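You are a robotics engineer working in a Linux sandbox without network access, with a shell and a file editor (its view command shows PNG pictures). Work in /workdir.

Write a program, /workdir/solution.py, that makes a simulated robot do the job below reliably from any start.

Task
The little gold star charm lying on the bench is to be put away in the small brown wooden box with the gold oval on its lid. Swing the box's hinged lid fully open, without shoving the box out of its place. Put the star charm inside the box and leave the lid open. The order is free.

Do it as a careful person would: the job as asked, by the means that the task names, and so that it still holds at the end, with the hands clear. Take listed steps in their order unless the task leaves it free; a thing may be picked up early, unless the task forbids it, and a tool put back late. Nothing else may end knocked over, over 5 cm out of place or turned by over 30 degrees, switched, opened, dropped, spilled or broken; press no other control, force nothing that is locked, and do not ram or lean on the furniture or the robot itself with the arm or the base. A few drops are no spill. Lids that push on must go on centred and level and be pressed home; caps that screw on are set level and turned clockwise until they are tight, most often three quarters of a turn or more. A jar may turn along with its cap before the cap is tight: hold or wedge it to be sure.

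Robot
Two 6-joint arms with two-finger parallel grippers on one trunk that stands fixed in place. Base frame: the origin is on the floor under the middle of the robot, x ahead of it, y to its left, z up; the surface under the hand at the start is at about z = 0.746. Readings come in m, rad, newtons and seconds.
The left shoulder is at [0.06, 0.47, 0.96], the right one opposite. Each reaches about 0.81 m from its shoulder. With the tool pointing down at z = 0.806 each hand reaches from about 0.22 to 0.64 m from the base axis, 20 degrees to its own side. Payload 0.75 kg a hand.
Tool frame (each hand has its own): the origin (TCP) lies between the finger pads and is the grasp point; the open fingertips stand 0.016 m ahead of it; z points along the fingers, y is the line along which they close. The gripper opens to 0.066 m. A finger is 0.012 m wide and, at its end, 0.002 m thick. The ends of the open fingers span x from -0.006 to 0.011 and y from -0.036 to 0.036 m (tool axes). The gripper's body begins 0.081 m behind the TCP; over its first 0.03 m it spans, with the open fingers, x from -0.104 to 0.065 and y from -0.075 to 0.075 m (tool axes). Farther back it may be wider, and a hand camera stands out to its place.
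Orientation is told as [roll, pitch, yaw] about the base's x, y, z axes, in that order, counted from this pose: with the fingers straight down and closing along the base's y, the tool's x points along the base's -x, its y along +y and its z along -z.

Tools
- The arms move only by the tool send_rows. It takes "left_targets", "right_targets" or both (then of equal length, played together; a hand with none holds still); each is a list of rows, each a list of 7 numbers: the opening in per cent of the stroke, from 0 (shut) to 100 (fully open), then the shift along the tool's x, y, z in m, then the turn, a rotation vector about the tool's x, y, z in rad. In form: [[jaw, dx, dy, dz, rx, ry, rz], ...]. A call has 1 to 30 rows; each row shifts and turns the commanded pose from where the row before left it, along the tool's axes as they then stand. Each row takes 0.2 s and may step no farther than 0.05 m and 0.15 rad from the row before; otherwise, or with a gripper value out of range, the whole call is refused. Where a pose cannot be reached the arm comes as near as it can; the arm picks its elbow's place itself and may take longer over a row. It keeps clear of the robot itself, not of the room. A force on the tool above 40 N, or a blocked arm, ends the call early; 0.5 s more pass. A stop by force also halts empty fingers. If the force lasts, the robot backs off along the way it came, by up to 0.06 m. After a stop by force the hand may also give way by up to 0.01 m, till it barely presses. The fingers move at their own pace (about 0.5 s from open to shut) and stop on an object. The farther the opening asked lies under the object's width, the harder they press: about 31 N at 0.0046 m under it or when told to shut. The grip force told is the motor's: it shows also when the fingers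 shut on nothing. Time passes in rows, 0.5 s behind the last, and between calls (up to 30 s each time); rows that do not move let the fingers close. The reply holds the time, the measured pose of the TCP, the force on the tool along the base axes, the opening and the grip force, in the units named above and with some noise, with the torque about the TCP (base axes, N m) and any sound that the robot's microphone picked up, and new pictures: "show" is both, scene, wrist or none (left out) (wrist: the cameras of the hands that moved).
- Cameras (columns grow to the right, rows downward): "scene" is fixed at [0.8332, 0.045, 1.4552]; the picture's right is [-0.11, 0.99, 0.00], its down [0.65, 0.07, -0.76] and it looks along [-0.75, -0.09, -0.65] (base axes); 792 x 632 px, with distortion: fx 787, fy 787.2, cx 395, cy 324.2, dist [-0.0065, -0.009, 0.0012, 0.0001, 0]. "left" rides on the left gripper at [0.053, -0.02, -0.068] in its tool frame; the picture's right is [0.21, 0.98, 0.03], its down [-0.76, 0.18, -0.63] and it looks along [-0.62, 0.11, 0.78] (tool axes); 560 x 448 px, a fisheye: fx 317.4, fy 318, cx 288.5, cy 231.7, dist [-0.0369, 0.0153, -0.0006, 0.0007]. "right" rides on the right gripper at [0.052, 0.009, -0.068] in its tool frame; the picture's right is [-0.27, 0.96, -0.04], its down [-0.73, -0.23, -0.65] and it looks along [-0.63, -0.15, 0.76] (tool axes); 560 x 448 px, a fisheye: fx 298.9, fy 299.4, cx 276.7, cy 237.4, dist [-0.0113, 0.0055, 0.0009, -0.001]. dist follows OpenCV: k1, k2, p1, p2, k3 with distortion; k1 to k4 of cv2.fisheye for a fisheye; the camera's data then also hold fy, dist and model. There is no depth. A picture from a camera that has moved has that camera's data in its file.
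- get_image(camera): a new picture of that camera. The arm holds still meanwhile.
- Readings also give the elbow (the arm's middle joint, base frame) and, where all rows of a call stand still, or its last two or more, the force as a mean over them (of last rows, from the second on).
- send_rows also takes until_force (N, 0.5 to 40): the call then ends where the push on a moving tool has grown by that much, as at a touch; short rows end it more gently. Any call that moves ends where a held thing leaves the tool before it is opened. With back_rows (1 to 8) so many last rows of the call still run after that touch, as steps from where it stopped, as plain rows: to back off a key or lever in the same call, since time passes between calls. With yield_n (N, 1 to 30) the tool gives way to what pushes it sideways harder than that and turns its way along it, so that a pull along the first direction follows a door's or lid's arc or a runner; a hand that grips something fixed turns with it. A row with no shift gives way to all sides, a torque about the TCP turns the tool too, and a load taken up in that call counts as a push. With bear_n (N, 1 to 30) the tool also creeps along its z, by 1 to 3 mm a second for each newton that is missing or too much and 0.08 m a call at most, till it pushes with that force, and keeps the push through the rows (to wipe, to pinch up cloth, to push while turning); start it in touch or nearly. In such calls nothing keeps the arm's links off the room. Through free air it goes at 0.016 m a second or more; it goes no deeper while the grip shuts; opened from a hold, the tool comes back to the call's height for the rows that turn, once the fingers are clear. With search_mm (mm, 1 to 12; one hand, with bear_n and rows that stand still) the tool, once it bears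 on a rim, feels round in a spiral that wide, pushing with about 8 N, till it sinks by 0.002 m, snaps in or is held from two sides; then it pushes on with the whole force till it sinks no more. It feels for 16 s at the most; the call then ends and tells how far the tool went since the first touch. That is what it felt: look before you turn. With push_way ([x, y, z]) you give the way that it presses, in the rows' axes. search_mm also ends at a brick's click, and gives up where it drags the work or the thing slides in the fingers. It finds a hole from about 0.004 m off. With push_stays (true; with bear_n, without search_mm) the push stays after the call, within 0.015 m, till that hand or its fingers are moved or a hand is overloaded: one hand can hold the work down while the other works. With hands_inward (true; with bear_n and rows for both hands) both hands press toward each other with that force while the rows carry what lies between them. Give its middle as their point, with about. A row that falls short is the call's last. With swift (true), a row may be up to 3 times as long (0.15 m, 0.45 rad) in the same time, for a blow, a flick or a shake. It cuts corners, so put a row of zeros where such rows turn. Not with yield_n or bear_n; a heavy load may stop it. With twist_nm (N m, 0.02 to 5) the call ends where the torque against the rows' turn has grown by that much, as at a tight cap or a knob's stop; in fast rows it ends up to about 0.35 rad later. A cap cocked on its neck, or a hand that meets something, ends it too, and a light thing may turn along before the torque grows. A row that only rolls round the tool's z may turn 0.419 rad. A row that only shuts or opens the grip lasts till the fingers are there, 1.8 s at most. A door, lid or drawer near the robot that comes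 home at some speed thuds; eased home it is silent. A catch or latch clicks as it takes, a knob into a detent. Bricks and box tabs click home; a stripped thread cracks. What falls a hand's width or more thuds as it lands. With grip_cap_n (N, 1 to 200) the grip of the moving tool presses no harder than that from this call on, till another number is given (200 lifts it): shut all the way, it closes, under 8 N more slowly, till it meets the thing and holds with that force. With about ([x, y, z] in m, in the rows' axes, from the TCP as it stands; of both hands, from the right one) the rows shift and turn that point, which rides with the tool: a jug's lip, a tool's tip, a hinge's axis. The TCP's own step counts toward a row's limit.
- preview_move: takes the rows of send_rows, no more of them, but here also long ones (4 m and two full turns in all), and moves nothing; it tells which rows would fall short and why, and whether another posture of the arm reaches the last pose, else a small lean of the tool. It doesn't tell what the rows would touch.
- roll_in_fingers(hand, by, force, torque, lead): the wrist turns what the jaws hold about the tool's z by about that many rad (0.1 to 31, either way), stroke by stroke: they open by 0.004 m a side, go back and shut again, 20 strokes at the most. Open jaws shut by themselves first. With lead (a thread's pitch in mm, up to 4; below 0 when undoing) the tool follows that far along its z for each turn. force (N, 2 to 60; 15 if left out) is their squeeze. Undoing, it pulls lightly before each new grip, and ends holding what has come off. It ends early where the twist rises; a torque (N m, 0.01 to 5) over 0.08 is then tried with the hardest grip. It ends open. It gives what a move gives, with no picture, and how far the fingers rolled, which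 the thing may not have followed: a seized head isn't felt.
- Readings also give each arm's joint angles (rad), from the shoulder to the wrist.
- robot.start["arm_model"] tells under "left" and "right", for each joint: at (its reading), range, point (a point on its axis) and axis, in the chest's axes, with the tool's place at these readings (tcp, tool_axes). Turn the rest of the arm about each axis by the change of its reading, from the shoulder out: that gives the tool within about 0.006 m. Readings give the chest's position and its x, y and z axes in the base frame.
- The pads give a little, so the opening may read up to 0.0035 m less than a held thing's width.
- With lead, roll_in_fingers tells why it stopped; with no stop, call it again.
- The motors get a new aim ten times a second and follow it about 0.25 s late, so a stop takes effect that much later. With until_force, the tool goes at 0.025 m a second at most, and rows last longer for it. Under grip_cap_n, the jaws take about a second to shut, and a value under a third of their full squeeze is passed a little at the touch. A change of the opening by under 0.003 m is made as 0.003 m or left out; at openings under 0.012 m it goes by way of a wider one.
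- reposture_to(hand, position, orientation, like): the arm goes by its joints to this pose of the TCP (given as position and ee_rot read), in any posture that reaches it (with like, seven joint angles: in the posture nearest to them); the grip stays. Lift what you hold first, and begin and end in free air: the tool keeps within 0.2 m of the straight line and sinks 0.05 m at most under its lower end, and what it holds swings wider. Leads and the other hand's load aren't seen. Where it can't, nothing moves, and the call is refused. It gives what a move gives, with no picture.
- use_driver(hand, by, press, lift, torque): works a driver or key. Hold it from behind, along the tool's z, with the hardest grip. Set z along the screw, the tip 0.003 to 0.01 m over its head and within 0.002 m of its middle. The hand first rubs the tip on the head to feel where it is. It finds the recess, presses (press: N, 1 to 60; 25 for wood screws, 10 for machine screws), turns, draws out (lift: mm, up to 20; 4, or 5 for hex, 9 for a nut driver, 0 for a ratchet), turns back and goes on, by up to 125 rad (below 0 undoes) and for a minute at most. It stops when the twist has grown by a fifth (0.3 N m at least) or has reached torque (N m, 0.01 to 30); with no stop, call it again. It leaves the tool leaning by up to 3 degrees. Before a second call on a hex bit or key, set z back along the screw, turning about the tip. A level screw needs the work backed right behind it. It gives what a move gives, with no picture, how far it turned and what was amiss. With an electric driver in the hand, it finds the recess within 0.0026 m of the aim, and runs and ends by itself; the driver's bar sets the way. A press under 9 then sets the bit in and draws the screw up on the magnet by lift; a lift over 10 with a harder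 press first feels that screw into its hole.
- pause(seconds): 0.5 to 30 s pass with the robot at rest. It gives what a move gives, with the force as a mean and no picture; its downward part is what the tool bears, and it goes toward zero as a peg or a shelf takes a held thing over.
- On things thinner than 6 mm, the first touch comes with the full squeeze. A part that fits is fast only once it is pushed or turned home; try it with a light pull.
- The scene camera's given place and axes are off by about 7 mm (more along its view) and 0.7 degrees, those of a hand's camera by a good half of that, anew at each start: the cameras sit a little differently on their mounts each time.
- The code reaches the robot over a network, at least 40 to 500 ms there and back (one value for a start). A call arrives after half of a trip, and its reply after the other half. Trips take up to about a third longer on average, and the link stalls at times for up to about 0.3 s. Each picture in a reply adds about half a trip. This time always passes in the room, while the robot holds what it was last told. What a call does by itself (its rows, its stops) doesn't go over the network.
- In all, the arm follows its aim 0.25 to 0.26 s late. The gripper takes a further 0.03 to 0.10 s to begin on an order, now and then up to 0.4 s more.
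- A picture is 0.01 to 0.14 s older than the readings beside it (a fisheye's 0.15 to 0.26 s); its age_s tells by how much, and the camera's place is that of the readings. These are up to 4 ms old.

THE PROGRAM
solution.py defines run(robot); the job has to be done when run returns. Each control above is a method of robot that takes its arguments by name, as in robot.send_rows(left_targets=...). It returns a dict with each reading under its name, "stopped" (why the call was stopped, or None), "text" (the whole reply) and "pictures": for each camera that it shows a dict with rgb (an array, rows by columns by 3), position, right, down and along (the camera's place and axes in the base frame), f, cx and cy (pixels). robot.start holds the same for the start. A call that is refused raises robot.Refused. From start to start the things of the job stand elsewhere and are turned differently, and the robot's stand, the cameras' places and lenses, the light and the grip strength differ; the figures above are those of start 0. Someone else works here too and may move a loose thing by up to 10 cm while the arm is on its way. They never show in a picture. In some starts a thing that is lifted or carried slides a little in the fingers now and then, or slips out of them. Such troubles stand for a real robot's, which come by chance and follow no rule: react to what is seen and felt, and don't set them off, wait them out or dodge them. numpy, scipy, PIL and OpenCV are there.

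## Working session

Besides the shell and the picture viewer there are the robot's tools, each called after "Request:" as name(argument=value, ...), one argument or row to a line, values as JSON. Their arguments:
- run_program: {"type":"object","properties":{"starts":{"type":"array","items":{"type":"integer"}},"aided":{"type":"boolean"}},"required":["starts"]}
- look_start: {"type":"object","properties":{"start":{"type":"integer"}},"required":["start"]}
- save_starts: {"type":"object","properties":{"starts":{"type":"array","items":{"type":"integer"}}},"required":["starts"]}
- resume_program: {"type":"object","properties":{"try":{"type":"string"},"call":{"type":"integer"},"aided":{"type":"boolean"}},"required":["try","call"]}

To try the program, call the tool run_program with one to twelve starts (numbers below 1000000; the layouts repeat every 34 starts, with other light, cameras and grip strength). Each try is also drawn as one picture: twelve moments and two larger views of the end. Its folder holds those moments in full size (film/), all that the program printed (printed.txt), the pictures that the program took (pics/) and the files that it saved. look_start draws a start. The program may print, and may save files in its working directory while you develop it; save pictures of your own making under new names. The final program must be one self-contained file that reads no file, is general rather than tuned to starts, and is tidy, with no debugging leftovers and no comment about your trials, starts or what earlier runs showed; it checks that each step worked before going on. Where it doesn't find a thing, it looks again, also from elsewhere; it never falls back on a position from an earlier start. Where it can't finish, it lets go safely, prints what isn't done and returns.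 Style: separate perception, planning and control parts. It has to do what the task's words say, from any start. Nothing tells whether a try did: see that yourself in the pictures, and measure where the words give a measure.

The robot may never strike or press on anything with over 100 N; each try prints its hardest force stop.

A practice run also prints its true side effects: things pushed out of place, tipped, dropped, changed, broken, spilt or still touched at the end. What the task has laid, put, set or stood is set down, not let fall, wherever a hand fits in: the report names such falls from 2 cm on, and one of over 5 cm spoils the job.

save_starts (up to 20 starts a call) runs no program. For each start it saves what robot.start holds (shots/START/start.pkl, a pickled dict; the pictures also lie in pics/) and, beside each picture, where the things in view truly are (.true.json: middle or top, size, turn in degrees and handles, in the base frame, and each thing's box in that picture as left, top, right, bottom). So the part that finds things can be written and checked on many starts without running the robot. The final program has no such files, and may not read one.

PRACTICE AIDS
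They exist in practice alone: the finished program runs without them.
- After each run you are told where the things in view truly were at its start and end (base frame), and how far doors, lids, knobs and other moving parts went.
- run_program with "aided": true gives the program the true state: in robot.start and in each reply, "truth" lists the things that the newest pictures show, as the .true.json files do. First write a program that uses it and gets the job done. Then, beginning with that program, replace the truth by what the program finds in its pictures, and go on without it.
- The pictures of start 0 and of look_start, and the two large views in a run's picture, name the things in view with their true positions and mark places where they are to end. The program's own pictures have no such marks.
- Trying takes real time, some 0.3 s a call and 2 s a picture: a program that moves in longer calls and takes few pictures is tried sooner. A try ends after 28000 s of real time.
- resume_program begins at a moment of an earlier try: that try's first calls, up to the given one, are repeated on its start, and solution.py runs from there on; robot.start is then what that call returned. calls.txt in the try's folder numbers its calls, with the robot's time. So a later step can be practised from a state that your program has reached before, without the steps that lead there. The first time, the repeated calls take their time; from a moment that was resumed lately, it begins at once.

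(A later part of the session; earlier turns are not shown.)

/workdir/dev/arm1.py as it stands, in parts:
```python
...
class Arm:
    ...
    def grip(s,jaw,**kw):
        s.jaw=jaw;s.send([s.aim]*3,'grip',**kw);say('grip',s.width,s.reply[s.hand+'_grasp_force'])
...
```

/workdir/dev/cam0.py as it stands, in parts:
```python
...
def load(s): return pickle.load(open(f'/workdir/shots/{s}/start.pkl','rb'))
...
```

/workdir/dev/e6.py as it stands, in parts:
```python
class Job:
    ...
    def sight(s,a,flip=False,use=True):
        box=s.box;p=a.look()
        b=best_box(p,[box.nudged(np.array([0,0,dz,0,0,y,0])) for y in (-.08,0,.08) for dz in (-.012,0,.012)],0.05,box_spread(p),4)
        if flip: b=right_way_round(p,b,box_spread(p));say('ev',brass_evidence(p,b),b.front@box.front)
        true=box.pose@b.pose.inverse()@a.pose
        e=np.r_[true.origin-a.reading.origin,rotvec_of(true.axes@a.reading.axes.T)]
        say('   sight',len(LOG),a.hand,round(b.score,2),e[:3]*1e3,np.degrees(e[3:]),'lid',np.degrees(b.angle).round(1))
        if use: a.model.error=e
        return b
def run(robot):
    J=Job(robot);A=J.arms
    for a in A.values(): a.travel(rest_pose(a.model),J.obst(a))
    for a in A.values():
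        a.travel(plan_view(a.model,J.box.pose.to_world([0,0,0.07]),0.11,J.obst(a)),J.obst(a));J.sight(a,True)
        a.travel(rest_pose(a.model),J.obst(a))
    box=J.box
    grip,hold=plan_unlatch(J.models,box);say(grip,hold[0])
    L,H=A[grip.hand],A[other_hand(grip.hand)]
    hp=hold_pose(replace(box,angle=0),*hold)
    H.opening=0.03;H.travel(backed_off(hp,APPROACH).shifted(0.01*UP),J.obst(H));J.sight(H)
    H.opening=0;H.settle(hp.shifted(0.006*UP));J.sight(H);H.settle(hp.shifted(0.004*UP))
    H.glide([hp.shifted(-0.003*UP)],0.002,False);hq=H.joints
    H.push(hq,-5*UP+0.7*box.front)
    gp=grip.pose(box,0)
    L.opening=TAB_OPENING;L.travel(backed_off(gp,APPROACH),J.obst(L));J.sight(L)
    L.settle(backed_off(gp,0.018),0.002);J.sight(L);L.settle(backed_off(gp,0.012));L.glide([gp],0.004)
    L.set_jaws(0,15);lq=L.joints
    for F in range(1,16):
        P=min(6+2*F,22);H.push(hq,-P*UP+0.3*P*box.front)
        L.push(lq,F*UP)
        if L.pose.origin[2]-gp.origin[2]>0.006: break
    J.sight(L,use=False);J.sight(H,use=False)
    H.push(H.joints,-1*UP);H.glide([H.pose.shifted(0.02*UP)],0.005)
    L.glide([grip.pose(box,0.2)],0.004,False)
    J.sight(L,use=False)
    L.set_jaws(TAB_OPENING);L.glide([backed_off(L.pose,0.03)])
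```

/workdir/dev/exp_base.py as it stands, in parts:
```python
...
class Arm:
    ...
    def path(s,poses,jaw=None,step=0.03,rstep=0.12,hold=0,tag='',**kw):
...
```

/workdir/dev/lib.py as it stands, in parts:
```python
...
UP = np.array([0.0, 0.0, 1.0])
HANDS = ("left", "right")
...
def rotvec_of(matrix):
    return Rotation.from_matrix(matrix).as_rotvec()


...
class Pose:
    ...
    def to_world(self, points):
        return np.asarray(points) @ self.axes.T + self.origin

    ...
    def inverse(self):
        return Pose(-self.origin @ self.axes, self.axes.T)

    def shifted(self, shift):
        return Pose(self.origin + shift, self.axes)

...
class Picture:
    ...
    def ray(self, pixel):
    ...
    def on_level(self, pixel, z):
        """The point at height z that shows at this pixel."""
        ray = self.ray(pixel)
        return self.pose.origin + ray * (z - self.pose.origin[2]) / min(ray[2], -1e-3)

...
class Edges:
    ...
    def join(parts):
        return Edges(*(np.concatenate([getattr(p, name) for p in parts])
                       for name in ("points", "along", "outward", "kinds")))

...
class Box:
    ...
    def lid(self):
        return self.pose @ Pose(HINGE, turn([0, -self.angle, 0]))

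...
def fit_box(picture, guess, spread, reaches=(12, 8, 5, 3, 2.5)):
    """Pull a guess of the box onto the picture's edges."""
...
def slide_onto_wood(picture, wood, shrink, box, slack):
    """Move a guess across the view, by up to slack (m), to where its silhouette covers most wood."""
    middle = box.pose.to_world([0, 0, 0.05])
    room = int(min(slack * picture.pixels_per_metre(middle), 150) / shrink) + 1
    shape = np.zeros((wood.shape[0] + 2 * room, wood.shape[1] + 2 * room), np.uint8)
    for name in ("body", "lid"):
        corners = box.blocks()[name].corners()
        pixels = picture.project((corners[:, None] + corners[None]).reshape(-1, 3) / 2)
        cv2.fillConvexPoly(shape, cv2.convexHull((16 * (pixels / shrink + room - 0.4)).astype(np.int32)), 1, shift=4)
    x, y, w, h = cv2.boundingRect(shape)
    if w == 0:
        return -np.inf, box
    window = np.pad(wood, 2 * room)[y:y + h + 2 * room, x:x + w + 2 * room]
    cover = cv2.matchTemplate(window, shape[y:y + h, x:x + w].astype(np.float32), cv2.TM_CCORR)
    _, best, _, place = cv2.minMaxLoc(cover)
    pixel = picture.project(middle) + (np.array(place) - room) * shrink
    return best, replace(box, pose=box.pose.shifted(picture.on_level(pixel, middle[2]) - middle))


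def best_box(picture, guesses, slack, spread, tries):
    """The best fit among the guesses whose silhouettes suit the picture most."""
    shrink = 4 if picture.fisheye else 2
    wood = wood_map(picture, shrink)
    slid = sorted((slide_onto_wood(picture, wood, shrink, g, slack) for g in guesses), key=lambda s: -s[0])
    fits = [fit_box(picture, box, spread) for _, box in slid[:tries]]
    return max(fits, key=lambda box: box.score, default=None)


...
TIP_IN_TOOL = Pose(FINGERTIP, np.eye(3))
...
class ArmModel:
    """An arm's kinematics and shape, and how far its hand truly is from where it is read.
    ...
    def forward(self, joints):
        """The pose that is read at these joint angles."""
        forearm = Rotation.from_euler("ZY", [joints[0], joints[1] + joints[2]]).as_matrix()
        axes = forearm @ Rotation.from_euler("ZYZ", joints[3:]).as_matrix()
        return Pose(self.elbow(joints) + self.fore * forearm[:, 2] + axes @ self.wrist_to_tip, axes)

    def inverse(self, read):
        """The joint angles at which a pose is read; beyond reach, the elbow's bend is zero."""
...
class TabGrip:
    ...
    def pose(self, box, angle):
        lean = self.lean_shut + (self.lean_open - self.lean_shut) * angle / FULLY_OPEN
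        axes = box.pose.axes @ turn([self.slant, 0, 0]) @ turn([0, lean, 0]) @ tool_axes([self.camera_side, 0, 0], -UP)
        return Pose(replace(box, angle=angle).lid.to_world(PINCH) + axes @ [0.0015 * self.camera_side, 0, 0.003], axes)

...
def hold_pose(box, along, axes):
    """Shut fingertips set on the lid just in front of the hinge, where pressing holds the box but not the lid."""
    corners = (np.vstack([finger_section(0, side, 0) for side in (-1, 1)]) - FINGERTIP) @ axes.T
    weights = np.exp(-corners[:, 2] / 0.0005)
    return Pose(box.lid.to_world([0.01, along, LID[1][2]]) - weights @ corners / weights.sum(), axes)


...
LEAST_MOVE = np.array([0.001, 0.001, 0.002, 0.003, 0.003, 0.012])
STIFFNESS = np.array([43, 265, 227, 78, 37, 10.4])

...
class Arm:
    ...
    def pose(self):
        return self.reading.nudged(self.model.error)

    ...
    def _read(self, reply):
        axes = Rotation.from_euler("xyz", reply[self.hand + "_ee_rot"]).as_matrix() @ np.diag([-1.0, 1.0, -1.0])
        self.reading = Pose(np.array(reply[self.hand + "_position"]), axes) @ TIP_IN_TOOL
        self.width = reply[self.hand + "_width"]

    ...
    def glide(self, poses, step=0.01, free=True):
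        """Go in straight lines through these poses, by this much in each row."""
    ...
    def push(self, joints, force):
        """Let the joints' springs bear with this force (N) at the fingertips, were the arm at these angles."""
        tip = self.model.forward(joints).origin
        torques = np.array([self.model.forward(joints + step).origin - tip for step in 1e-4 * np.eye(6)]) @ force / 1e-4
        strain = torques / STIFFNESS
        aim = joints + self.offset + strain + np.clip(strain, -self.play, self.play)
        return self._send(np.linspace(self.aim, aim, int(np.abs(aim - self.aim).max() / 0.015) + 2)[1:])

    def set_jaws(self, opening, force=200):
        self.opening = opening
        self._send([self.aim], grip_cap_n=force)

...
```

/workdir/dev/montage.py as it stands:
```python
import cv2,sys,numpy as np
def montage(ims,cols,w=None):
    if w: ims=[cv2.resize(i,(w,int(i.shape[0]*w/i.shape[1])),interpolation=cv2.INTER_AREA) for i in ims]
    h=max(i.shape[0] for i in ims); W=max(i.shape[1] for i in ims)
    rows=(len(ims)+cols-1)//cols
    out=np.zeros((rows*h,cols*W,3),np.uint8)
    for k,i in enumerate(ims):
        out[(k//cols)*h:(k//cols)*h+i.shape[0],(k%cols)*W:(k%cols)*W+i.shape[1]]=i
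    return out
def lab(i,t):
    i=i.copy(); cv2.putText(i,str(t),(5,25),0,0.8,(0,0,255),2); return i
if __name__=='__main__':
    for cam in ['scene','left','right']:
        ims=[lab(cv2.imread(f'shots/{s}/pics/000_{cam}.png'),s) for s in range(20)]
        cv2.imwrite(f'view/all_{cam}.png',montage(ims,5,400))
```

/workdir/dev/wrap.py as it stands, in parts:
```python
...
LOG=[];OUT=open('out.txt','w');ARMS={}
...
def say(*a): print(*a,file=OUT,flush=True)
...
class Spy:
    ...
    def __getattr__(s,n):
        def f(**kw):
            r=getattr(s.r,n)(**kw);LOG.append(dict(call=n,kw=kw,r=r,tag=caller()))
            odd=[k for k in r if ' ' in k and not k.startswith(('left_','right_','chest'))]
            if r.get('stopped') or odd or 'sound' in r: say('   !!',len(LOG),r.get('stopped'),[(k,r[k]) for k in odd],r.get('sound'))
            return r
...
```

```bash
cd /workdir && cat runs/007_start3/out.txt | sed 's/ star.*//' | cut -c1-200; echo; cat runs/007_start10/out.txt | sed 's/ star.*//' | cut -c1-200 | tail -52
```

```text
   !! 1 None [("left joints allow a turn about the tool's z of", [3.142, -2.967])] None
1 l travel at [ 368.4  441.3 1040. ] miss [-1.6  1.3  0. ] w 66.0 F [14. -2.  6.]  lid -0.0 box [0.303, 0.152, 0.785] 179.0 t0
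   !! 2 None [("right joints allow a turn about the tool's z of", [2.967, -3.142])] None
2 r travel at [ 370.5 -441.  1040.4] miss [ 0.5 -1.   0.4] w 66.0 F [14.  2.  5.]  lid -0.0 box [0.303, 0.152, 0.785] 179.0 t0
   !! 3 None [("left joints allow a turn about the tool's z of", [4.014, -2.094])] None
3 l travel at [292.1 135.5 925.9] miss [-1.7 -3.9 -0.7] w 66.0 F [-7. 10. -0.]  lid -0.0 box [0.303, 0.152, 0.785] 179.0 t0
ev 0.64109004 0.9991144615560361
   sight 4 left 0.93 [-10.3 -10.6  -9.1] [1.4 0.4 2. ] lid 0.2
   !! 5 None [("left joints allow a turn about the tool's z of", [2.967, -2.967])] None
5 l travel at [ 368.3  440.4 1040.2] miss [-1.7  0.4  0.2] w 66.0 F [13. -2.  2.]  lid -0.0 box [0.303, 0.152, 0.785] 179.0 t0
   !! 6 None [("right joints allow a turn about the tool's z of", [1.745, -4.363])] None
6 r travel at [263.8 104.7 917.8] miss [-8.5  2.4 -0.2] w 66.0 F [ -7. -21.  -1.]  lid -0.0 box [0.303, 0.152, 0.785] 179.0 t0
ev 0.4 0.9988104172906446
   sight 7 right 0.92 [ -5.5 -18.4  -9. ] [-1.9 -1.3  2.1] lid 0.4
   !! 8 None [("right joints allow a turn about the tool's z of", [2.793, -3.142])] None
8 r travel at [ 368.6 -439.1 1038.8] miss [-1.4  0.9 -1.2] w 66.0 F [14.  2.  3.]  lid -0.0 box [0.303, 0.152, 0.785] 179.0 t0
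TabGrip(hand='left', camera_side=1, slant=0, lean_shut=0.8, lean_open=0.8) 0
   !! 9 None [("right joints allow a turn about the tool's z of", [1.92, -4.014])] None
9 r travel at [287.7  93.  871. ] miss [-5.5  4.2 -4.6] w 30.0 F [-10. -21.  -1.]  lid -0.0 box [0.303, 0.152, 0.785] 179.0 t0
   sight 10 right 0.9 [ -7.3 -15.5 -11.1] [-4.3 -1.   2.5] lid -2.5
   !! 11 None [("right joints allow a turn about the tool's z of", [1.92, -4.014])] None
11 r glide<settle at [294.3 106.4 825.8] miss [ 1.1 -1.8  0.3] w 0.0 F [2. 4. 5.]  lid -0.0 box [0.303, 0.152, 0.785] 179.0 t0
   !! 12 None [("right joints allow a turn about the tool's z of", [1.92, -4.014])] None
12 r glide<settle at [292.8 107.6 825.1] miss [-0.4 -0.6 -0.4] w 0.0 F [-10. -22.   0.]  lid -0.0 box [0.303, 0.152, 0.785] 179.0 t0
   sight 13 right 0.87 [ -7.8 -16.7 -11.1] [-4.  -1.1  2.6] lid -2.3
   !! 14 None [("right joints allow a turn about the tool's z of", [1.92, -4.014])] None
14 r glide<settle at [293.1 108.1 824.1] miss [-0.1 -0.1  0.6] w 0.0 F [-11. -23.  -1.]  lid -0.0 box [0.303, 0.152, 0.785] 179.0 t0
   !! 15 None [("right joints allow a turn about the tool's z of", [1.92, -4.014])] None
15 r glide at [293.1 108.9 819.7] miss [-0.1  0.7  3.2] w 0.0 F [ 6. 11.  9.]  lid -0.0 box [0.303, 0.152, 0.785] 179.0 t0
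   !! 16 None [("right joints allow a turn about the tool's z of", [1.92, -4.014])] None
16 r push at [293.  108.8 819.7]  w 0.0 F [12. 21.  8.]  lid -0.0 box [0.303, 0.152, 0.785] 179.0 t0
   !! 17 None [("left joints allow a turn about the tool's z of", [1.222, -4.887])] None
   !! 18 None [("left joints allow a turn about the tool's z of", [0.698, -5.411])] None
18 l travel at [295.1 220.5 844. ] miss [-0.4 -2.7 -0.3] w 36.0 F [2. 1. 6.]  lid -0.0 box [0.303, 0.152, 0.785] 179.0 t0
   sight 19 left 0.83 [ -5.7 -13.7  -1.6] [1.1 1.5 1.7] lid 2.0
   !! 20 None [("left joints allow a turn about the tool's z of", [0.524, -5.411])] None
20 l glide<settle at [294.2 200.6 822.4] miss [-0.9  0.4  0.4] w 36.0 F [3. 0. 6.]  lid -0.0 box [0.303, 0.152, 0.785] 179.0 t0
   sight 21 left 0.82 [ -5.3 -11.8  -2.7] [0.7 1.5 1.7] lid 1.6
   !! 22 None [("left joints allow a turn about the tool's z of", [0.524, -5.411])] None
22 l glide<settle at [295.9 195.2 818.5] miss [ 0.9 -0.7  0.7] w 36.0 F [-8.  5.  6.]  lid -0.0 box [0.303, 0.152, 0.785] 179.0 t0
   !! 23 None [("left joints allow a turn about the tool's z of", [0.524, -5.585])] None
23 l glide at [295.5 187.8 810.3] miss [0.7 0.5 0.9] w 36.0 F [-6.  4.  6.]  lid -0.0 box [0.303, 0.152, 0.785] 179.0 t0
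   !! 24 None [("left joints allow a turn about the tool's z of", [0.524, -5.585])] None
24 l set_jaws at [294.8 187.3 808.5]  w 15.8 F [-6.  2.  2.]  lid 0.0 box [0.303, 0.152, 0.785] 179.0 t0
   !! 25 None [("right joints allow a turn about the tool's z of", [1.92, -4.014])] None
25 r push at [292.9 108.7 819.6]  w 0.0 F [8. 6. 9.]  lid -0.0 box [0.303, 0.152, 0.785] 179.0 t0
   !! 26 None [("left joints allow a turn about the tool's z of", [0.524, -5.585])] None
26 l push at [294.6 187.3 808.5]  w 15.8 F [-1. -1. -5.]  lid -0.0 box [0.303, 0.152, 0.785] 179.0 t0
   !! 27 None [("right joints allow a turn about the tool's z of", [1.92, -4.014])] None
27 r push at [292.8 108.7 819.6]  w 0.0 F [ 2. -1. 12.]  lid -0.0 box [0.303, 0.152, 0.785] 179.0 t0
   !! 28 None [("left joints allow a turn about the tool's z of", [0.524, -5.585])] None
28 l push at [293.2 187.4 808.6]  w 15.8 F [-3.  0. -6.]  lid 0.0 box [0.302, 0.152, 0.785] 179.0 t0
   !! 29 None [("right joints allow a turn about the tool's z of", [1.92, -4.014])] None
29 r push at [291.9 108.8 819.4]  w 0.0 F [12. 16. 17.]  lid 0.0 box [0.302, 0.152, 0.785] 179.0 t0
   !! 30 None [("left joints allow a turn about the tool's z of", [0.524, -5.585])] None
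30 l push at [293.2 187.3 808.7]  w 15.8 F [ 1.  1. -5.]  lid 0.0 box [0.302, 0.152, 0.785] 179.0 t0
   !! 31 None [("right joints allow a turn about the tool's z of", [1.92, -4.014])] None
31 r push at [291.7 108.6 819.3]  w 0.0 F [ 2. -5. 13.]  lid 0.0 box [0.302, 0.152, 0.785] 179.0 t0
   !! 32 None [("left joints allow a turn about the tool's z of", [0.524, -5.585])] None
32 l push at [293.3 186.3 810. ]  w 15.8 F [-2. -1. -9.]  lid 0.0 box [0.302, 0.151, 0.786] 179.0 t1
   !! 33 None [("right joints allow a turn about the tool's z of", [1.92, -4.014])] None
33 r push at [291.4 107.8 819.4]  w 0.0 F [14. 16. 21.]  lid 0.0 box [0.302, 0.151, 0.786] 179.0 t1
   !! 34 None [("left joints allow a turn about the tool's z of", [0.524, -5.585])] None
34 l push at [293.4 186.2 810.1]  w 15.7 F [-0.  1. -6.]  lid 0.0 box [0.302, 0.151, 0.786] 179.0 t1
   !! 35 None [("right joints allow a turn about the tool's z of", [1.92, -4.014])] None
35 r push at [291.4 107.4 819.4]  w 0.0 F [ 5. -4. 20.]  lid -0.0 box [0.302, 0.151, 0.786] 179.0 t1
   !! 36 None [("left joints allow a turn about the tool's z of", [0.524, -5.585])] None
36 l push at [293.4 185.9 810.5]  w 15.7 F [-2.  3. -9.]  lid -0.0 box [0.302, 0.151, 0.786] 179.0 t1
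   !! 37 None [("right joints allow a turn about the tool's z of", [1.92, -4.014])] None
37 r push at [291.3 107.5 819.3]  w 0.0 F [11.  5. 23.]  lid -0.0 box [0.302, 0.151, 0.786] 179.0 t1
   !! 38 None [("left joints allow a turn about the tool's z of", [0.524, -5.585])] None
38 l push at [293.2 185.7 811. ]  w 15.8 F [ -4.   2. -12.]  lid 0.1 box [0.302, 0.151, 0.786] 179.0 t1
   !! 39 None [("right joints allow a turn about the tool's z of", [1.92, -4.014])] None
39 r push at [291.2 107.3 819.3]  w 0.0 F [12.  7. 26.]  lid 0.0 box [0.302, 0.151, 0.786] 179.0 t1
   !! 40 None [("left joints allow a turn about the tool's z of", [0.524, -5.585])] None
40 l push at [293.2 185.6 811.2]  w 15.7 F [ -3.   4. -11.]  lid 0.0 box [0.302, 0.151, 0.786] 179.0 t1
   !! 41 None [("right joints allow a turn about the tool's z of", [1.92, -4.014])] None
41 r push at [291.2 107.3 819.3]  w 0.0 F [12.  6. 25.]  lid 0.0 box [0.302, 0.151, 0.786] 179.0 t1
   !! 42 None [("left joints allow a turn about the tool's z of", [0.524, -5.585])] None
42 l push at [293.2 185.3 811.6]  w 15.8 F [  0.   3. -11.]  lid 0.0 box [0.302, 0.151, 0.786] 179.0 t2
   !! 43 None [("right joints allow a turn about the tool's z of", [1.92, -4.014])] None
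43 r push at [291.4 106.8 819.3]  w 0.0 F [12.  6. 26.]  lid 0.0 box [0.302, 0.151, 0.787] 179.0 t2
   !! 44 None [("left joints allow a turn about the tool's z of", [0.524, -5.585])] None
44 l push at [293.2 185.1 811.6]  w 15.8 F [ -4.   6. -17.]  lid 0.0 box [0.302, 0.151, 0.787] 179.0 t2
   !! 45 None [("right joints allow a turn about the tool's z of", [1.92, -4.014])] None
45 r push at [291.4 106.8 819.3]  w 0.0 F [12.  6. 26.]  lid 0.0 box [0.302, 0.151, 0.787] 179.0 t2
   !! 46 None [("left joints allow a turn about the tool's z of", [0.524, -5.585])] None
46 l push at [293.1 184.6 813.4]  w 15.8 F [ -6.   4. -17.]  lid 0.1 box [0.302, 0.15, 0.787] 179.0 t2
   !! 47 None [("right joints allow a turn about the tool's z of", [1.92, -4.014])] None
47 r push at [291.2 106.3 819.6]  w 0.0 F [13.  5. 27.]  lid 0.1 box [0.302, 0.15, 0.787] 179.0 t2
   !! 48 None [("left joints allow a turn about the tool's z of", [0.524, -5.585])] None
48 l push at [293.1 184.7 813.4]  w 15.8 F [ -1.   5. -20.]  lid 0.1 box [0.302, 0.15, 0.787] 179.0 t2
   !! 49 None [("right joints allow a turn about the tool's z of", [1.92, -4.014])] None
49 r push at [291.2 106.3 819.6]  w 0.0 F [12.  7. 26.]  lid 0.1 box [0.302, 0.15, 0.787] 179.0 t2
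   !! 50 None [("left joints allow a turn about the tool's z of", [0.524, -5.585])] None
50 l push at [293.1 184.6 813.6]  w 15.8 F [ -2.   6. -19.]  lid 0.1 box [0.302, 0.15, 0.787] 179.0 t2
   !! 51 None [("right joints allow a turn about the tool's z of", [1.92, -4.014])] None
51 r push at [291.2 106.2 819.6]  w 0.0 F [12.  6. 28.]  lid 0.1 box [0.302, 0.15, 0.787] 179.0 t2
   !! 52 None [("left joints allow a turn about the tool's z of", [0.524, -5.585])] None
52 l push at [293.1 183.2 814.8]  w 15.8 F [ -1.   2. -19.]  lid 0.1 box [0.302, 0.15, 0.787] 179.0 t3
   !! 53 None [("right joints allow a turn about the tool's z of", [1.92, -4.014])] None
53 r push at [291.3 105.1 819.6]  w 0.0 F [16. 12. 29.]  lid 0.1 box [0.302, 0.15, 0.787] 179.0 t3
   !! 54 None [("left joints allow a turn about the tool's z of", [0.524, -5.585])] None
54 l push at [293.2 183.  815.1]  w 15.8 F [ -1.   3. -22.]  lid 0.1 box [0.302, 0.15, 0.787] 179.0 t3
   sight 55 left 0.77 [-5.2 -8.9 -8.3] [-2.2  1.   3. ] lid -0.7
   sight 56 right 0.86 [ -6.6 -13.3 -11.5] [-6.  -0.9  3.4] lid -1.1
   !! 57 None [("right joints allow a turn about the tool's z of", [1.92, -4.014])] None
57 r push at [291.6 104.2 822.9]  w 0.0 F [ -9. -22.   0.]  lid 0.0 box [0.303, 0.15, 0.79] 178.0 t7
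   !! 58 None [("right joints allow a turn about the tool's z of", [1.92, -4.014])] None
58 r glide at [291.2 104.1 837. ] miss [-0.4 -0.  -5.9] w 0.0 F [-1. -1. -9.]  lid 0.0 box [0.303, 0.15, 0.79] 178.0 t7
   !! 59 None [("left joints allow a turn about the tool's z of", [0.524, -5.411])] None
59 l glide at [292.  186.3 823.7] miss [-2.7  1.2 -3.9] w 15.8 F [ 11.  -4. -15.]  lid 0.0 box [0.3, 0.157, 0.791] 179.0 t8
   sight 60 left 0.51 [ 0.5 -7.3 -3.6] [-0.3  0.6  3.3] lid 0.2
   !! 61 None [("left joints allow a turn about the tool's z of", [0.524, -5.411])] None
61 l set_jaws at [293.1 185.7 827.2]  w 35.7 F [10. -3. -8.]  lid -0.0 box [0.301, 0.151, 0.785] 177.0 t0
   !! 62 None [("left joints allow a turn about the tool's z of", [0.698, -5.411])] None
62 l glide at [291.7 207.2 847.7] miss [-2.   0.  -0.5] w 35.7 F [  9.  -6. -10.]  lid -0.0 box [0.301, 0.151, 0.785] 177.0 t0
cpu 5.0

   !! 29 None [("right joints allow a turn about the tool's z of", [1.571, -4.538])] None
29 r glide<settle at [326.7 128.4 829.1] miss [-0.9 -1.4 -0.8] w 35.9 F [ 3. 10.  2.]  lid -0.0 box [0.367, 0.14, 0.785] -69.0 t0
   !! 30 None [("right joints allow a turn about the tool's z of", [1.571, -4.538])] None
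30 r glide<settle at [326.1 130.6 831.3] miss [-1.5  0.8  1.4] w 35.9 F [ -4. -20.   2.]  lid -0.0 box [0.367, 0.14, 0.785] -69.0 t0
   !! 31 None [("right joints allow a turn about the tool's z of", [1.571, -4.538])] None
31 r glide<settle at [329.2 130.3 832.4] miss [1.6 0.5 2.4] w 35.9 F [ -2. -12.   3.]  lid -0.0 box [0.367, 0.14, 0.785] -69.0 t0
   !! 32 None [("right joints allow a turn about the tool's z of", [1.571, -4.538])] None
32 r glide at [333.3 133.8 821.5] miss [-2.2  0.6 -0.1] w 35.9 F [ -6. -21.   5.]  lid -0.0 box [0.367, 0.14, 0.785] -69.0 t0
   !! 33 None [("right joints allow a turn about the tool's z of", [1.571, -4.538])] None
33 r set_jaws at [333.7 134.2 821. ]  w 0.0 F [ -4. -15.   5.]  lid -0.0 box [0.367, 0.14, 0.785] -69.0 t0
   !! 34 None [("left joints allow a turn about the tool's z of", [4.363, -1.571])] None
34 l push at [402.1 158.1 832.1]  w 0.0 F [ 6.  2. 10.]  lid -0.0 box [0.367, 0.14, 0.785] -69.0 t0
   !! 35 None [("right joints allow a turn about the tool's z of", [1.571, -4.538])] None
35 r push at [333.5 134.7 821.5]  w 0.0 F [ -3. -12.  -2.]  lid -0.0 box [0.367, 0.14, 0.785] -69.0 t0
   !! 36 None [("left joints allow a turn about the tool's z of", [4.363, -1.571])] None
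36 l push at [400.  157.6 832. ]  w 0.0 F [ 4.  4. 12.]  lid -0.0 box [0.366, 0.14, 0.785] -69.0 t0
   !! 37 None [("right joints allow a turn about the tool's z of", [1.571, -4.538])] None
37 r push at [334.2 134.9 821.9]  w 0.0 F [-3. -8. -2.]  lid -0.0 box [0.366, 0.14, 0.785] -69.0 t0
   !! 38 None [("left joints allow a turn about the tool's z of", [4.363, -1.571])] None
38 l push at [399.1 157.5 831.9]  w 0.0 F [ 6.  5. 15.]  lid -0.0 box [0.366, 0.14, 0.785] -69.0 t0
   !! 39 None [("right joints allow a turn about the tool's z of", [1.571, -4.538])] None
39 r push at [334.3 135.6 822.5]  w 0.0 F [-2. -5. -5.]  lid -0.0 box [0.366, 0.14, 0.785] -69.0 t0
   !! 40 None [("left joints allow a turn about the tool's z of", [4.363, -1.571])] None
40 l push at [399.  157.4 831.7]  w 0.0 F [ 8.  5. 17.]  lid -0.0 box [0.366, 0.139, 0.785] -69.0 t0
   !! 41 None [("right joints allow a turn about the tool's z of", [1.571, -4.538])] None
41 r push at [334.4 136.7 823.2]  w 0.0 F [ 2.  8. -7.]  lid -0.0 box [0.366, 0.139, 0.785] -69.0 t0
   !! 42 None [("left joints allow a turn about the tool's z of", [4.363, -1.571])] None
42 l push at [398.6 157.1 832.1]  w 0.0 F [ 9.  4. 17.]  lid -0.0 box [0.365, 0.139, 0.785] -69.0 t0
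   !! 43 None [("right joints allow a turn about the tool's z of", [1.571, -4.538])] None
43 r push at [334.2 136.8 823.3]  w 0.0 F [ 1.  5. -8.]  lid -0.0 box [0.365, 0.139, 0.785] -69.0 t0
   !! 44 None [("left joints allow a turn about the tool's z of", [4.363, -1.571])] None
44 l push at [395.7 156.  831.9]  w 0.0 F [17.  2. 25.]  lid -0.0 box [0.363, 0.139, 0.785] -69.0 t0
   !! 45 None [("right joints allow a turn about the tool's z of", [1.571, -4.538])] None
45 r push at [334.4 138.7 827. ]  w 0.0 F [ 1.  0. -8.]  lid -0.0 box [0.363, 0.139, 0.785] -69.0 t0
   !! 46 None [("left joints allow a turn about the tool's z of", [4.363, -1.571])] None
46 l push at [395.6 155.9 831.8]  w 0.0 F [14.  4. 24.]  lid -0.0 box [0.363, 0.138, 0.785] -69.0 t0
   !! 47 None [("right joints allow a turn about the tool's z of", [1.571, -4.538])] None
47 r push at [335.8 140.2 831.9]  w 0.0 F [ 2. 10. -8.]  lid -0.0 box [0.363, 0.138, 0.785] -69.0 t0
   sight 48 right 0.43 [ 7.1 23.5  1.4] [  1.   -0.7 -10.1] lid -0.2
   sight 49 left 0.89 [15.6 16.3  5.4] [ 1.  -0.5  0.2] lid -1.8
   !! 50 None [("left joints allow a turn about the tool's z of", [4.363, -1.571])] None
50 l push at [395.5 156.2 832.2]  w 0.0 F [-4.  2.  0.]  lid -0.0 box [0.363, 0.138, 0.785] -69.0 t0
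   !! 51 None [("left joints allow a turn about the tool's z of", [4.363, -1.571])] None
51 l glide at [396.7 155.4 854.2] miss [ 1.2 -0.8  2. ] w 0.0 F [-1. -0. -8.]  lid -0.0 box [0.363, 0.138, 0.785] -69.0 t0
   !! 52 None [("right joints allow a turn about the tool's z of", [1.571, -4.363])] None
52 r glide at [337.2 134.  837.6] miss [-0.3 -0.  -2.1] w 0.0 F [ 2.  7. -8.]  lid -0.0 box [0.363, 0.138, 0.785] -69.0 t0
   sight 53 right 0.83 [ 3.7 17.6  7.4] [1.4 3.1 1.7] lid 1.8
   !! 54 None [("right joints allow a turn about the tool's z of", [1.571, -4.363])] None
54 r set_jaws at [337.8 133.4 836.6]  w 35.9 F [  1.   4. -10.]  lid -0.0 box [0.363, 0.138, 0.785] -69.0 t0
   !! 55 None [("right joints allow a turn about the tool's z of", [1.571, -4.363])] None
55 r glide at [320.3 125.1 855.5] miss [ 2.2  0.1 -2.1] w 35.9 F [ 7. 22. -7.]  lid -0.0 box [0.363, 0.138, 0.785] -69.0 t0
cpu 4.7
```

```bash
cd /workdir && sed -i "s/if ' ' in k and not k.startswith/if ' ' in k and 'joints allow' not in k and not k.startswith/" dev/wrap.py && grep -v '!!' runs/007_start10/out.txt | sed 's/ star.*//' | cut -c1-150 | head -32; python3 -c "
import sys,glob;sys.path.insert(0,'dev')
from montage import *
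fs=sorted(glob.glob('runs/007_start10/pics/*.png'))[5:]+sorted(glob.glob('runs/007_start3/pics/*.png'))[6:11]
cv2.imwrite('view/a.png',montage([lab(cv2.imread(p),p[14:16]+p[-13:-4]) for p in fs],4,440))"
```

```text
1 l travel at [ 368.4  441.7 1041.3] miss [-1.6  1.7  1.3] w 65.9 F [13. -2.  6.]  lid -0.0 box [0.368, 0.142, 0.785] -67.0 t0
2 r travel at [ 370.1 -440.2 1040.1] miss [ 0.1 -0.2  0.1] w 65.9 F [15.  3.  7.]  lid -0.0 box [0.368, 0.142, 0.785] -67.0 t0
3 l travel at [377.6 148.5 935.4] miss [-2.  -3.4 -3.3] w 65.9 F [-10.  10.  -1.]  lid -0.0 box [0.368, 0.142, 0.785] -67.0 t0
ev 0.5786113 0.9995831519020661
   sight 4 left 0.92 [ 8.5 13.4  4.2] [ 1.5 -0.9 -0.8] lid -1.4
5 l travel at [ 367.8  439.3 1041.7] miss [-2.2 -0.7  1.7] w 65.9 F [12. -2.  3.]  lid -0.0 box [0.368, 0.142, 0.785] -67.0 t0
6 r travel at [369.6  94.4 920.8] miss [-10.    4.7   1.3] w 65.9 F [-16. -22.  -2.]  lid -0.0 box [0.368, 0.142, 0.785] -67.0 t0
ev 0.64764166 0.9994946750706927
   sight 7 right 0.91 [ 9.5 16.5 16. ] [ 2.  -0.  -1.6] lid 0.7
8 r travel at [ 371.8 -442.3 1040.2] miss [ 1.8 -2.3  0.2] w 65.9 F [16.  1.  4.]  lid -0.0 box [0.368, 0.142, 0.785] -67.0 t0
TabGrip(hand='right', camera_side=1, slant=0, lean_shut=0.8, lean_open=0.8) 0
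9 l travel at [415.6 165.5 886.1] miss [ 0.8 -0.9 -4.8] w 30.0 F [-11.  11.  -0.]  lid -0.0 box [0.368, 0.142, 0.785] -67.0 t0
   sight 10 left 0.87 [ 8.6 11.2  5.9] [ 1.8 -1.7 -1.2] lid -2.9
11 l glide<settle at [405.4 162.6 837.7] miss [-0.8  1.1 -0.2] w 0.0 F [ 3. -1.  5.]  lid -0.0 box [0.368, 0.142, 0.785] -67.0 t0
12 l glide<settle at [406.8 162.5 837.7] miss [ 0.7  1.  -0.3] w 0.0 F [ 14. -12.  -4.]  lid -0.0 box [0.368, 0.142, 0.785] -67.0 t0
13 l glide<settle at [406.6 163.  837.5] miss [ 0.5  1.6 -0.4] w 0.0 F [ 14. -10.  -2.]  lid -0.0 box [0.368, 0.142, 0.785] -67.0 t0
14 l glide<settle at [406.5 161.  837.9] miss [ 0.3 -0.4 -0. ] w 0.0 F [-10.   9.   2.]  lid -0.0 box [0.368, 0.142, 0.785] -67.0 t0
   sight 15 left 0.9 [11.3 12.   5.5] [ 1.3 -1.1 -1.1] lid -2.4
16 l glide<settle at [405.7 162.  835.1] miss [-0.5  0.5 -0.9] w 0.0 F [ 15. -11.  -4.]  lid -0.0 box [0.368, 0.142, 0.785] -67.0 t0
17 l glide at [405.6 161.  832.4] miss [-0.6 -0.5  3.5] w 0.0 F [-3.  4.  9.]  lid -0.0 box [0.368, 0.142, 0.785] -67.0 t0
18 l push at [405.5 160.9 832.4]  w 0.0 F [0. 4. 5.]  lid -0.0 box [0.368, 0.142, 0.785] -67.0 t0
19 r travel at [295.6 121.  860.1] miss [-6.9  1.9  3.7] w 35.9 F [ -4. -21.   4.]  lid -0.0 box [0.368, 0.142, 0.785] -67.0 t0
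   sight 20 right 0.37 [-53.1   0.4   8.1] [ 2.   0.8 -0.6] lid -4.1
21 r glide<settle at [325.7 131.4 840.3] miss [2.  3.3 6.2] w 35.9 F [ -8. -27.   6.]  lid -0.0 box [0.37, 0.143, 0.785] -67.0 t0
22 r glide<settle at [326.4 129.5 840. ] miss [2.8 1.4 5.9] w 35.9 F [-2. -6. 11.]  lid -0.0 box [0.37, 0.143, 0.785] -67.0 t0
23 r glide<settle at [324.6 129.7 840. ] miss [1.  1.6 5.9] w 35.9 F [ 7. 24. 13.]  lid -0.0 box [0.37, 0.143, 0.785] -67.0 t0
24 r glide<settle at [323.9 128.4 840. ] miss [0.3 0.3 5.9] w 35.9 F [ 1. -2. 12.]  lid -0.0 box [0.37, 0.143, 0.785] -67.0 t0
25 r glide<settle at [323.4 128.7 839.9] miss [-0.3  0.5  5.8] w 36.5 F [ -9. -23.  14.]  lid -0.0 box [0.37, 0.143, 0.785] -67.0 t0
   sight 26 right 0.53 [ 5.5 32.5  0.6] [ 0.6 -0.5 -5.1] lid 3.1
27 r glide<settle at [324.4 120.2 801.5] miss [ -3.2  -9.6 -28.4] w 35.9 F [ 6. 23. -8.]  lid -0.0 box [0.367, 0.14, 0.785] -69.0 t0
28 r glide<settle at [327.4 131.4 832.5] miss [-0.2  1.6  2.5] w 35.9 F [ 2.  6. -8.]  lid -0.0 box [0.367, 0.14, 0.785] -69.0 t0
29 r glide<settle at [326.7 128.4 829.1] miss [-0.9 -1.4 -0.8] w 35.9 F [ 3. 10.  2.]  lid -0.0 box [0.367, 0.14, 0.785] -69.0 t0
```

View /workdir/view/a.png

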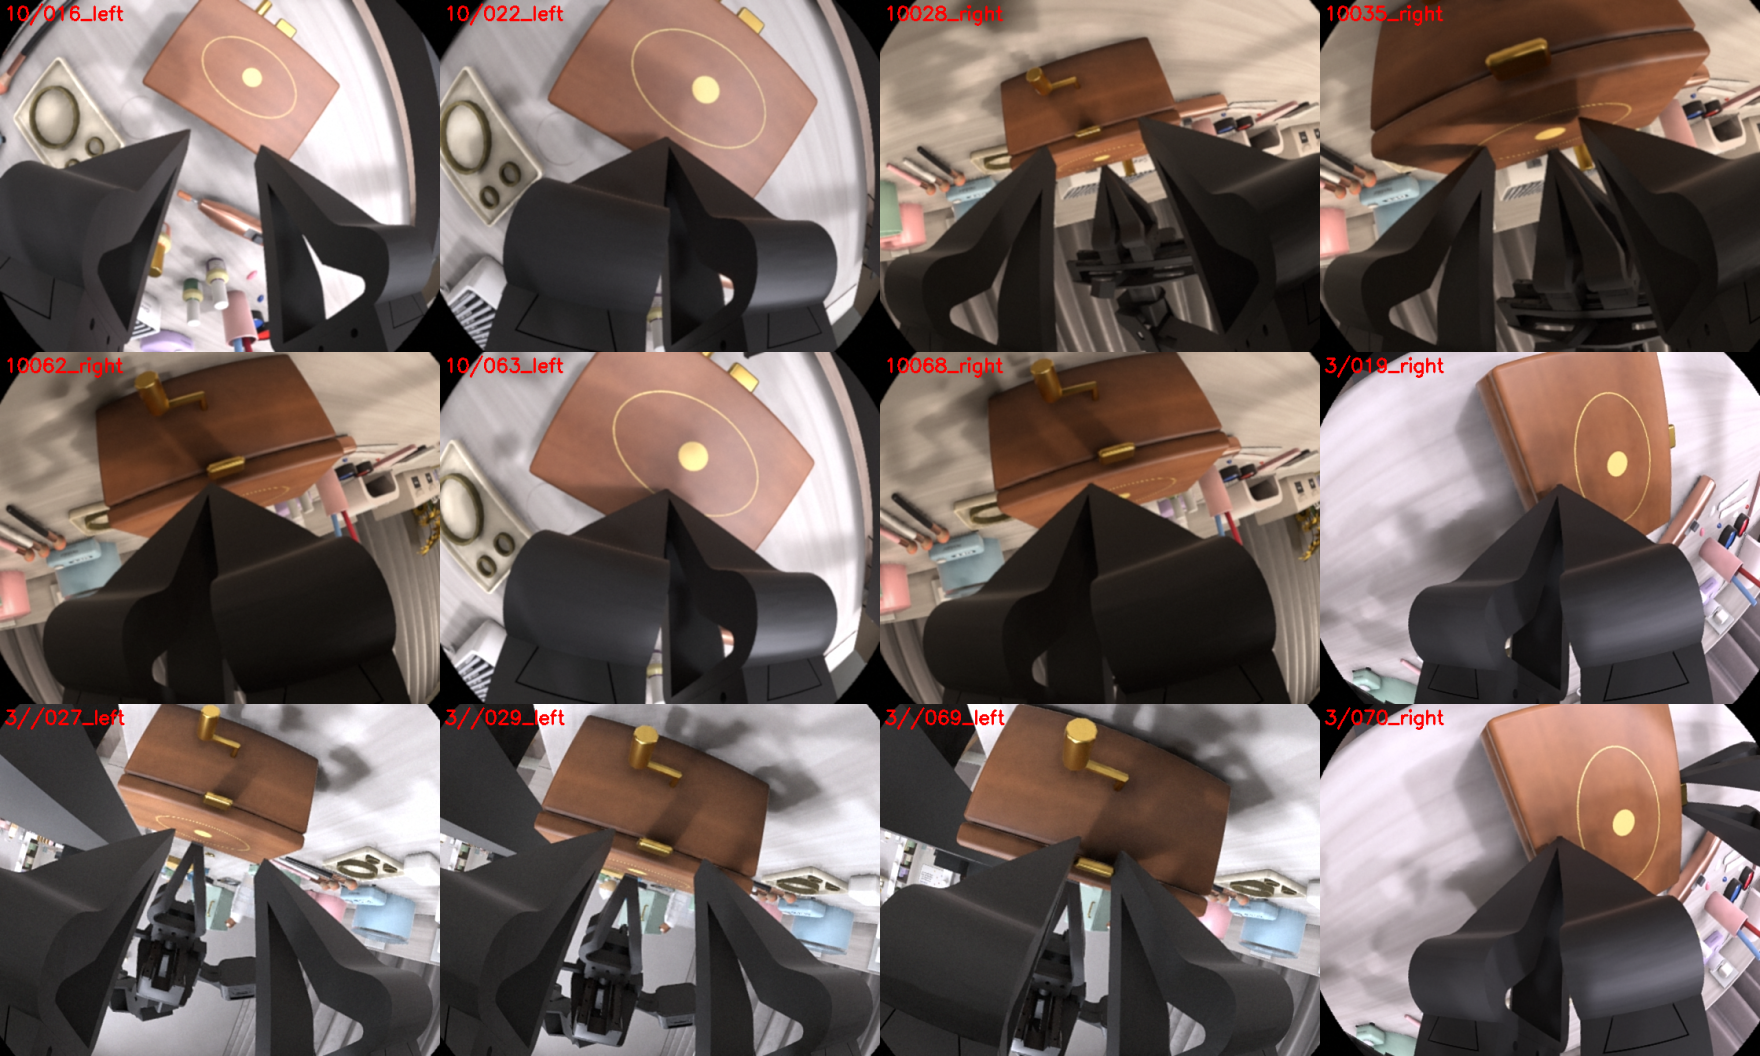

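```bash
cd /workdir && cat > dev/stiff.py <<'E'
from util import *
np.set_printoptions(precision=1)
for run in sys.argv[1:]:
    D=pickle.load(open(f'runs/{run}/log.pkl','rb'))
    for h in HANDS:
      k=ArmModel(D['start'],h,np.array([.05,0,-.068]));print(run,h)
      for i,e in enumerate(D['log']):
        if 'aim' not in e or e['h']!=h or 'push' not in e['tag'] or i%4>1: continue
        r=e['r'];q=e['q'];T=lambda q:k.forward(q)@TIP_IN_TOOL.inverse();t0=T(q)
        J=np.array([np.r_[T(q+s).origin-t0.origin,rotvec_of(T(q+s).axes@t0.axes.T)]/1e-5 for s in 1e-5*np.eye(6)])
        tau=-J@np.r_[r[h+'_force'],r[h+'_wrist_torque']]
        print(i+1,(e['aim']-q)*1e3,' '.join('%.2f'%x for x in tau))
E
python3 dev/stiff.py 007_start3 007_start10
```

```text
007_start3 left
26 [-0.8 -3.8  2.  -2.1  6.2  2.7] 0.16 -1.45 -0.88 -0.30 0.77 -0.10
30 [ -1.5  -8.5  -2.4 -10.7   8.5  10.1] -0.58 -1.81 -0.90 -0.34 0.89 0.02
34 [ -2.8 -14.   -5.1  -7.6   7.    0.3] -0.13 -2.01 -1.36 -0.53 1.13 -0.04
38 [ -3.2 -18.2  -6.4 -14.5   8.9   7.4] 0.35 -4.59 -4.17 -1.23 1.66 0.04
42 [ -3.1 -22.9  -9.1 -16.2  13.5   5. ] -0.86 -3.96 -2.77 -0.99 2.16 -0.01
46 [ -7.1 -27.9  -9.2 -20.    7.8   8.3] 0.25 -6.37 -5.98 -1.74 2.19 0.11
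50 [ -7.1 -32.7  -9.7 -24.9  13.5  13. ] -0.94 -6.96 -5.51 -1.87 3.20 -0.04
54 [ -6.8 -36.6 -10.6 -19.   13.    5.2] -0.83 -7.33 -4.83 -1.60 3.39 -0.00
007_start3 right
25 [14.  28.  17.9 -0.1  7.4 -3.7] 3.06 6.90 5.79 0.05 2.44 -0.04
29 [19.1 37.1 23.  -1.9  9.7  1.3] 3.20 12.69 11.17 -0.50 4.68 -0.14
33 [24.2 49.2 24.1  2.7 12.4 -3.7] 4.54 15.11 12.76 -0.11 5.16 0.06
37 [30.7 58.1 30.2  2.1 13.2 -2.5] 5.15 15.52 10.84 0.08 3.71 -0.05
41 [33.7 63.  32.5  2.4 14.1 -3.2] 5.86 17.60 12.62 0.28 4.62 0.01
45 [34.3 62.9 33.4  3.1 11.3 -2.5] 5.83 18.11 12.68 0.23 4.44 0.01
49 [34.1 64.4 32.2  4.6  9.4 -3.7] 5.48 18.30 12.98 0.18 4.56 0.08
53 [35.7 66.1 29.8  2.7  5.6  0.1] 6.54 19.89 14.88 0.05 5.20 -0.00
57 [ -1.   -0.3  12.1  10.2 -14.1  -7.3] 0.02 -2.26 -6.08 0.40 -4.12 -0.03
007_start10 left
18 [-13.2   7.4   7.9   4.1  -1.2   3.1] -1.29 2.33 0.72 -0.31 -0.33 0.04
34 [-20.9  20.4   9.2   1.   10.5  -0.1] -2.69 5.36 3.94 -0.38 0.98 0.09
38 [-24.   31.3  14.9  -9.    5.5   5.9] -3.80 7.35 4.62 -0.82 0.59 0.03
42 [-32.1  38.8  21.3 -15.4   6.2   4.8] -4.65 8.88 6.17 -1.07 1.09 0.07
46 [-38.3  44.7  27.3 -15.3   1.5   5.1] -5.84 12.44 8.97 -1.06 1.54 0.11
50 [-3.4 -5.6 -2.8  2.4 -2.4  1.7] 0.56 -0.13 -1.13 0.13 -0.71 -0.02
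007_start10 right
37 [ -1.3 -17.   -4.    2.8  -7.8   0.6] 0.34 -2.46 -3.19 -0.81 -1.21 -0.08
41 [ -1.1 -26.9  -5.    0.3  -6.3   2.8] -0.44 -3.78 -0.56 -0.35 0.74 -0.08
45 [ -1.  -30.4 -10.3   5.    0.1  -2. ] 0.31 -5.04 -2.79 -0.72 0.09 -0.04
```

```bash
cd /workdir && python3 - <<'E'
s=open('src/12_box.py').read()
s=s.replace('''    return best, replace(box, pose=box.pose.shifted(picture.on_level(pixel, middle[2]) - middle))
''','''    moved = picture.pose.origin + picture.ray(pixel) * np.linalg.norm(middle - picture.pose.origin)
    if abs(moved[2] - middle[2]) > 0.01 and picture.ray(pixel)[2] < -0.6:
        moved = picture.on_level(pixel, middle[2])
    return best, replace(box, pose=box.pose.shifted(moved - middle))
''')
s=s.replace('''    fits = [fit_box(picture, box, spread) for _, box in slid[:tries]]
''','''    fits = [fit_box(picture, box, spread) for box in guesses[:1] + [box for _, box in slid[:tries]]]
''').replace('"""The best fit among the guesses whose silhouettes suit the picture most."""','"""The best fit from the first guess and from those whose silhouettes suit the picture most."""')
open('src/12_box.py','w').write(s)
s=open('src/30_arm.py').read()
s=s.replace("[43, 265, 227, 78, 37, 10.4]","[160, 295, 420, 80, 250, 10]")
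open('src/30_arm.py','w').write(s)
s=open('src/21_plan.py').read()
s=s.replace("box.lid.to_world([0.01, along","box.lid.to_world([0.008, along")
open('src/21_plan.py','w').write(s)
s=open('dev/e6.py').read()
s=s.replace("for y in (-.08,0,.08) for dz in (-.012,0,.012)]","for y in (0,-.08,.08) for dz in (0,-.012,.012)]")
a=s.index("    for F in range");b=s.index("    J.sight(L,use=False);J.sight(H")
s=s[:a]+'''    h0=H.pose.origin;l0=L.pose.origin
    for F in range(2,22):
        P=min(8+3*F,29)
        if F<8: H.push(hq,-P*UP+2*box.front)
        L.push(lq,F*(UP+1.1*box.front))
        H._read(LOG[-1]['r'])
        say('      F',F,'L',(L.pose.origin-l0)@box.pose.axes*1e3,np.array(LOG[-1]['r'][L.hand+'_force'])@box.pose.axes,'H',(H.pose.origin-h0)@box.pose.axes*1e3,np.array(LOG[-1]['r'][H.hand+'_force'])@box.pose.axes)
        if L.pose.origin[2]-l0[2]>0.008 or (L.pose.origin-l0)@box.front>0.02: break
'''+s[b:]
s=s.replace("    H.push(H.joints,-1*UP)","    L.push(L.joints,1*UP);H.push(H.joints,-1*UP)").replace("L.set_jaws(0,15)","L.set_jaws(0)")
s=s.replace("    L.glide([grip.pose(box,0.2)],0.004,False)\n","")
open('dev/e6.py','w').write(s)
E
bash dev/build.sh; cat dev/lib.py dev/e6.py dev/wrap.py > solution.py
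```

```text
(no output)
```

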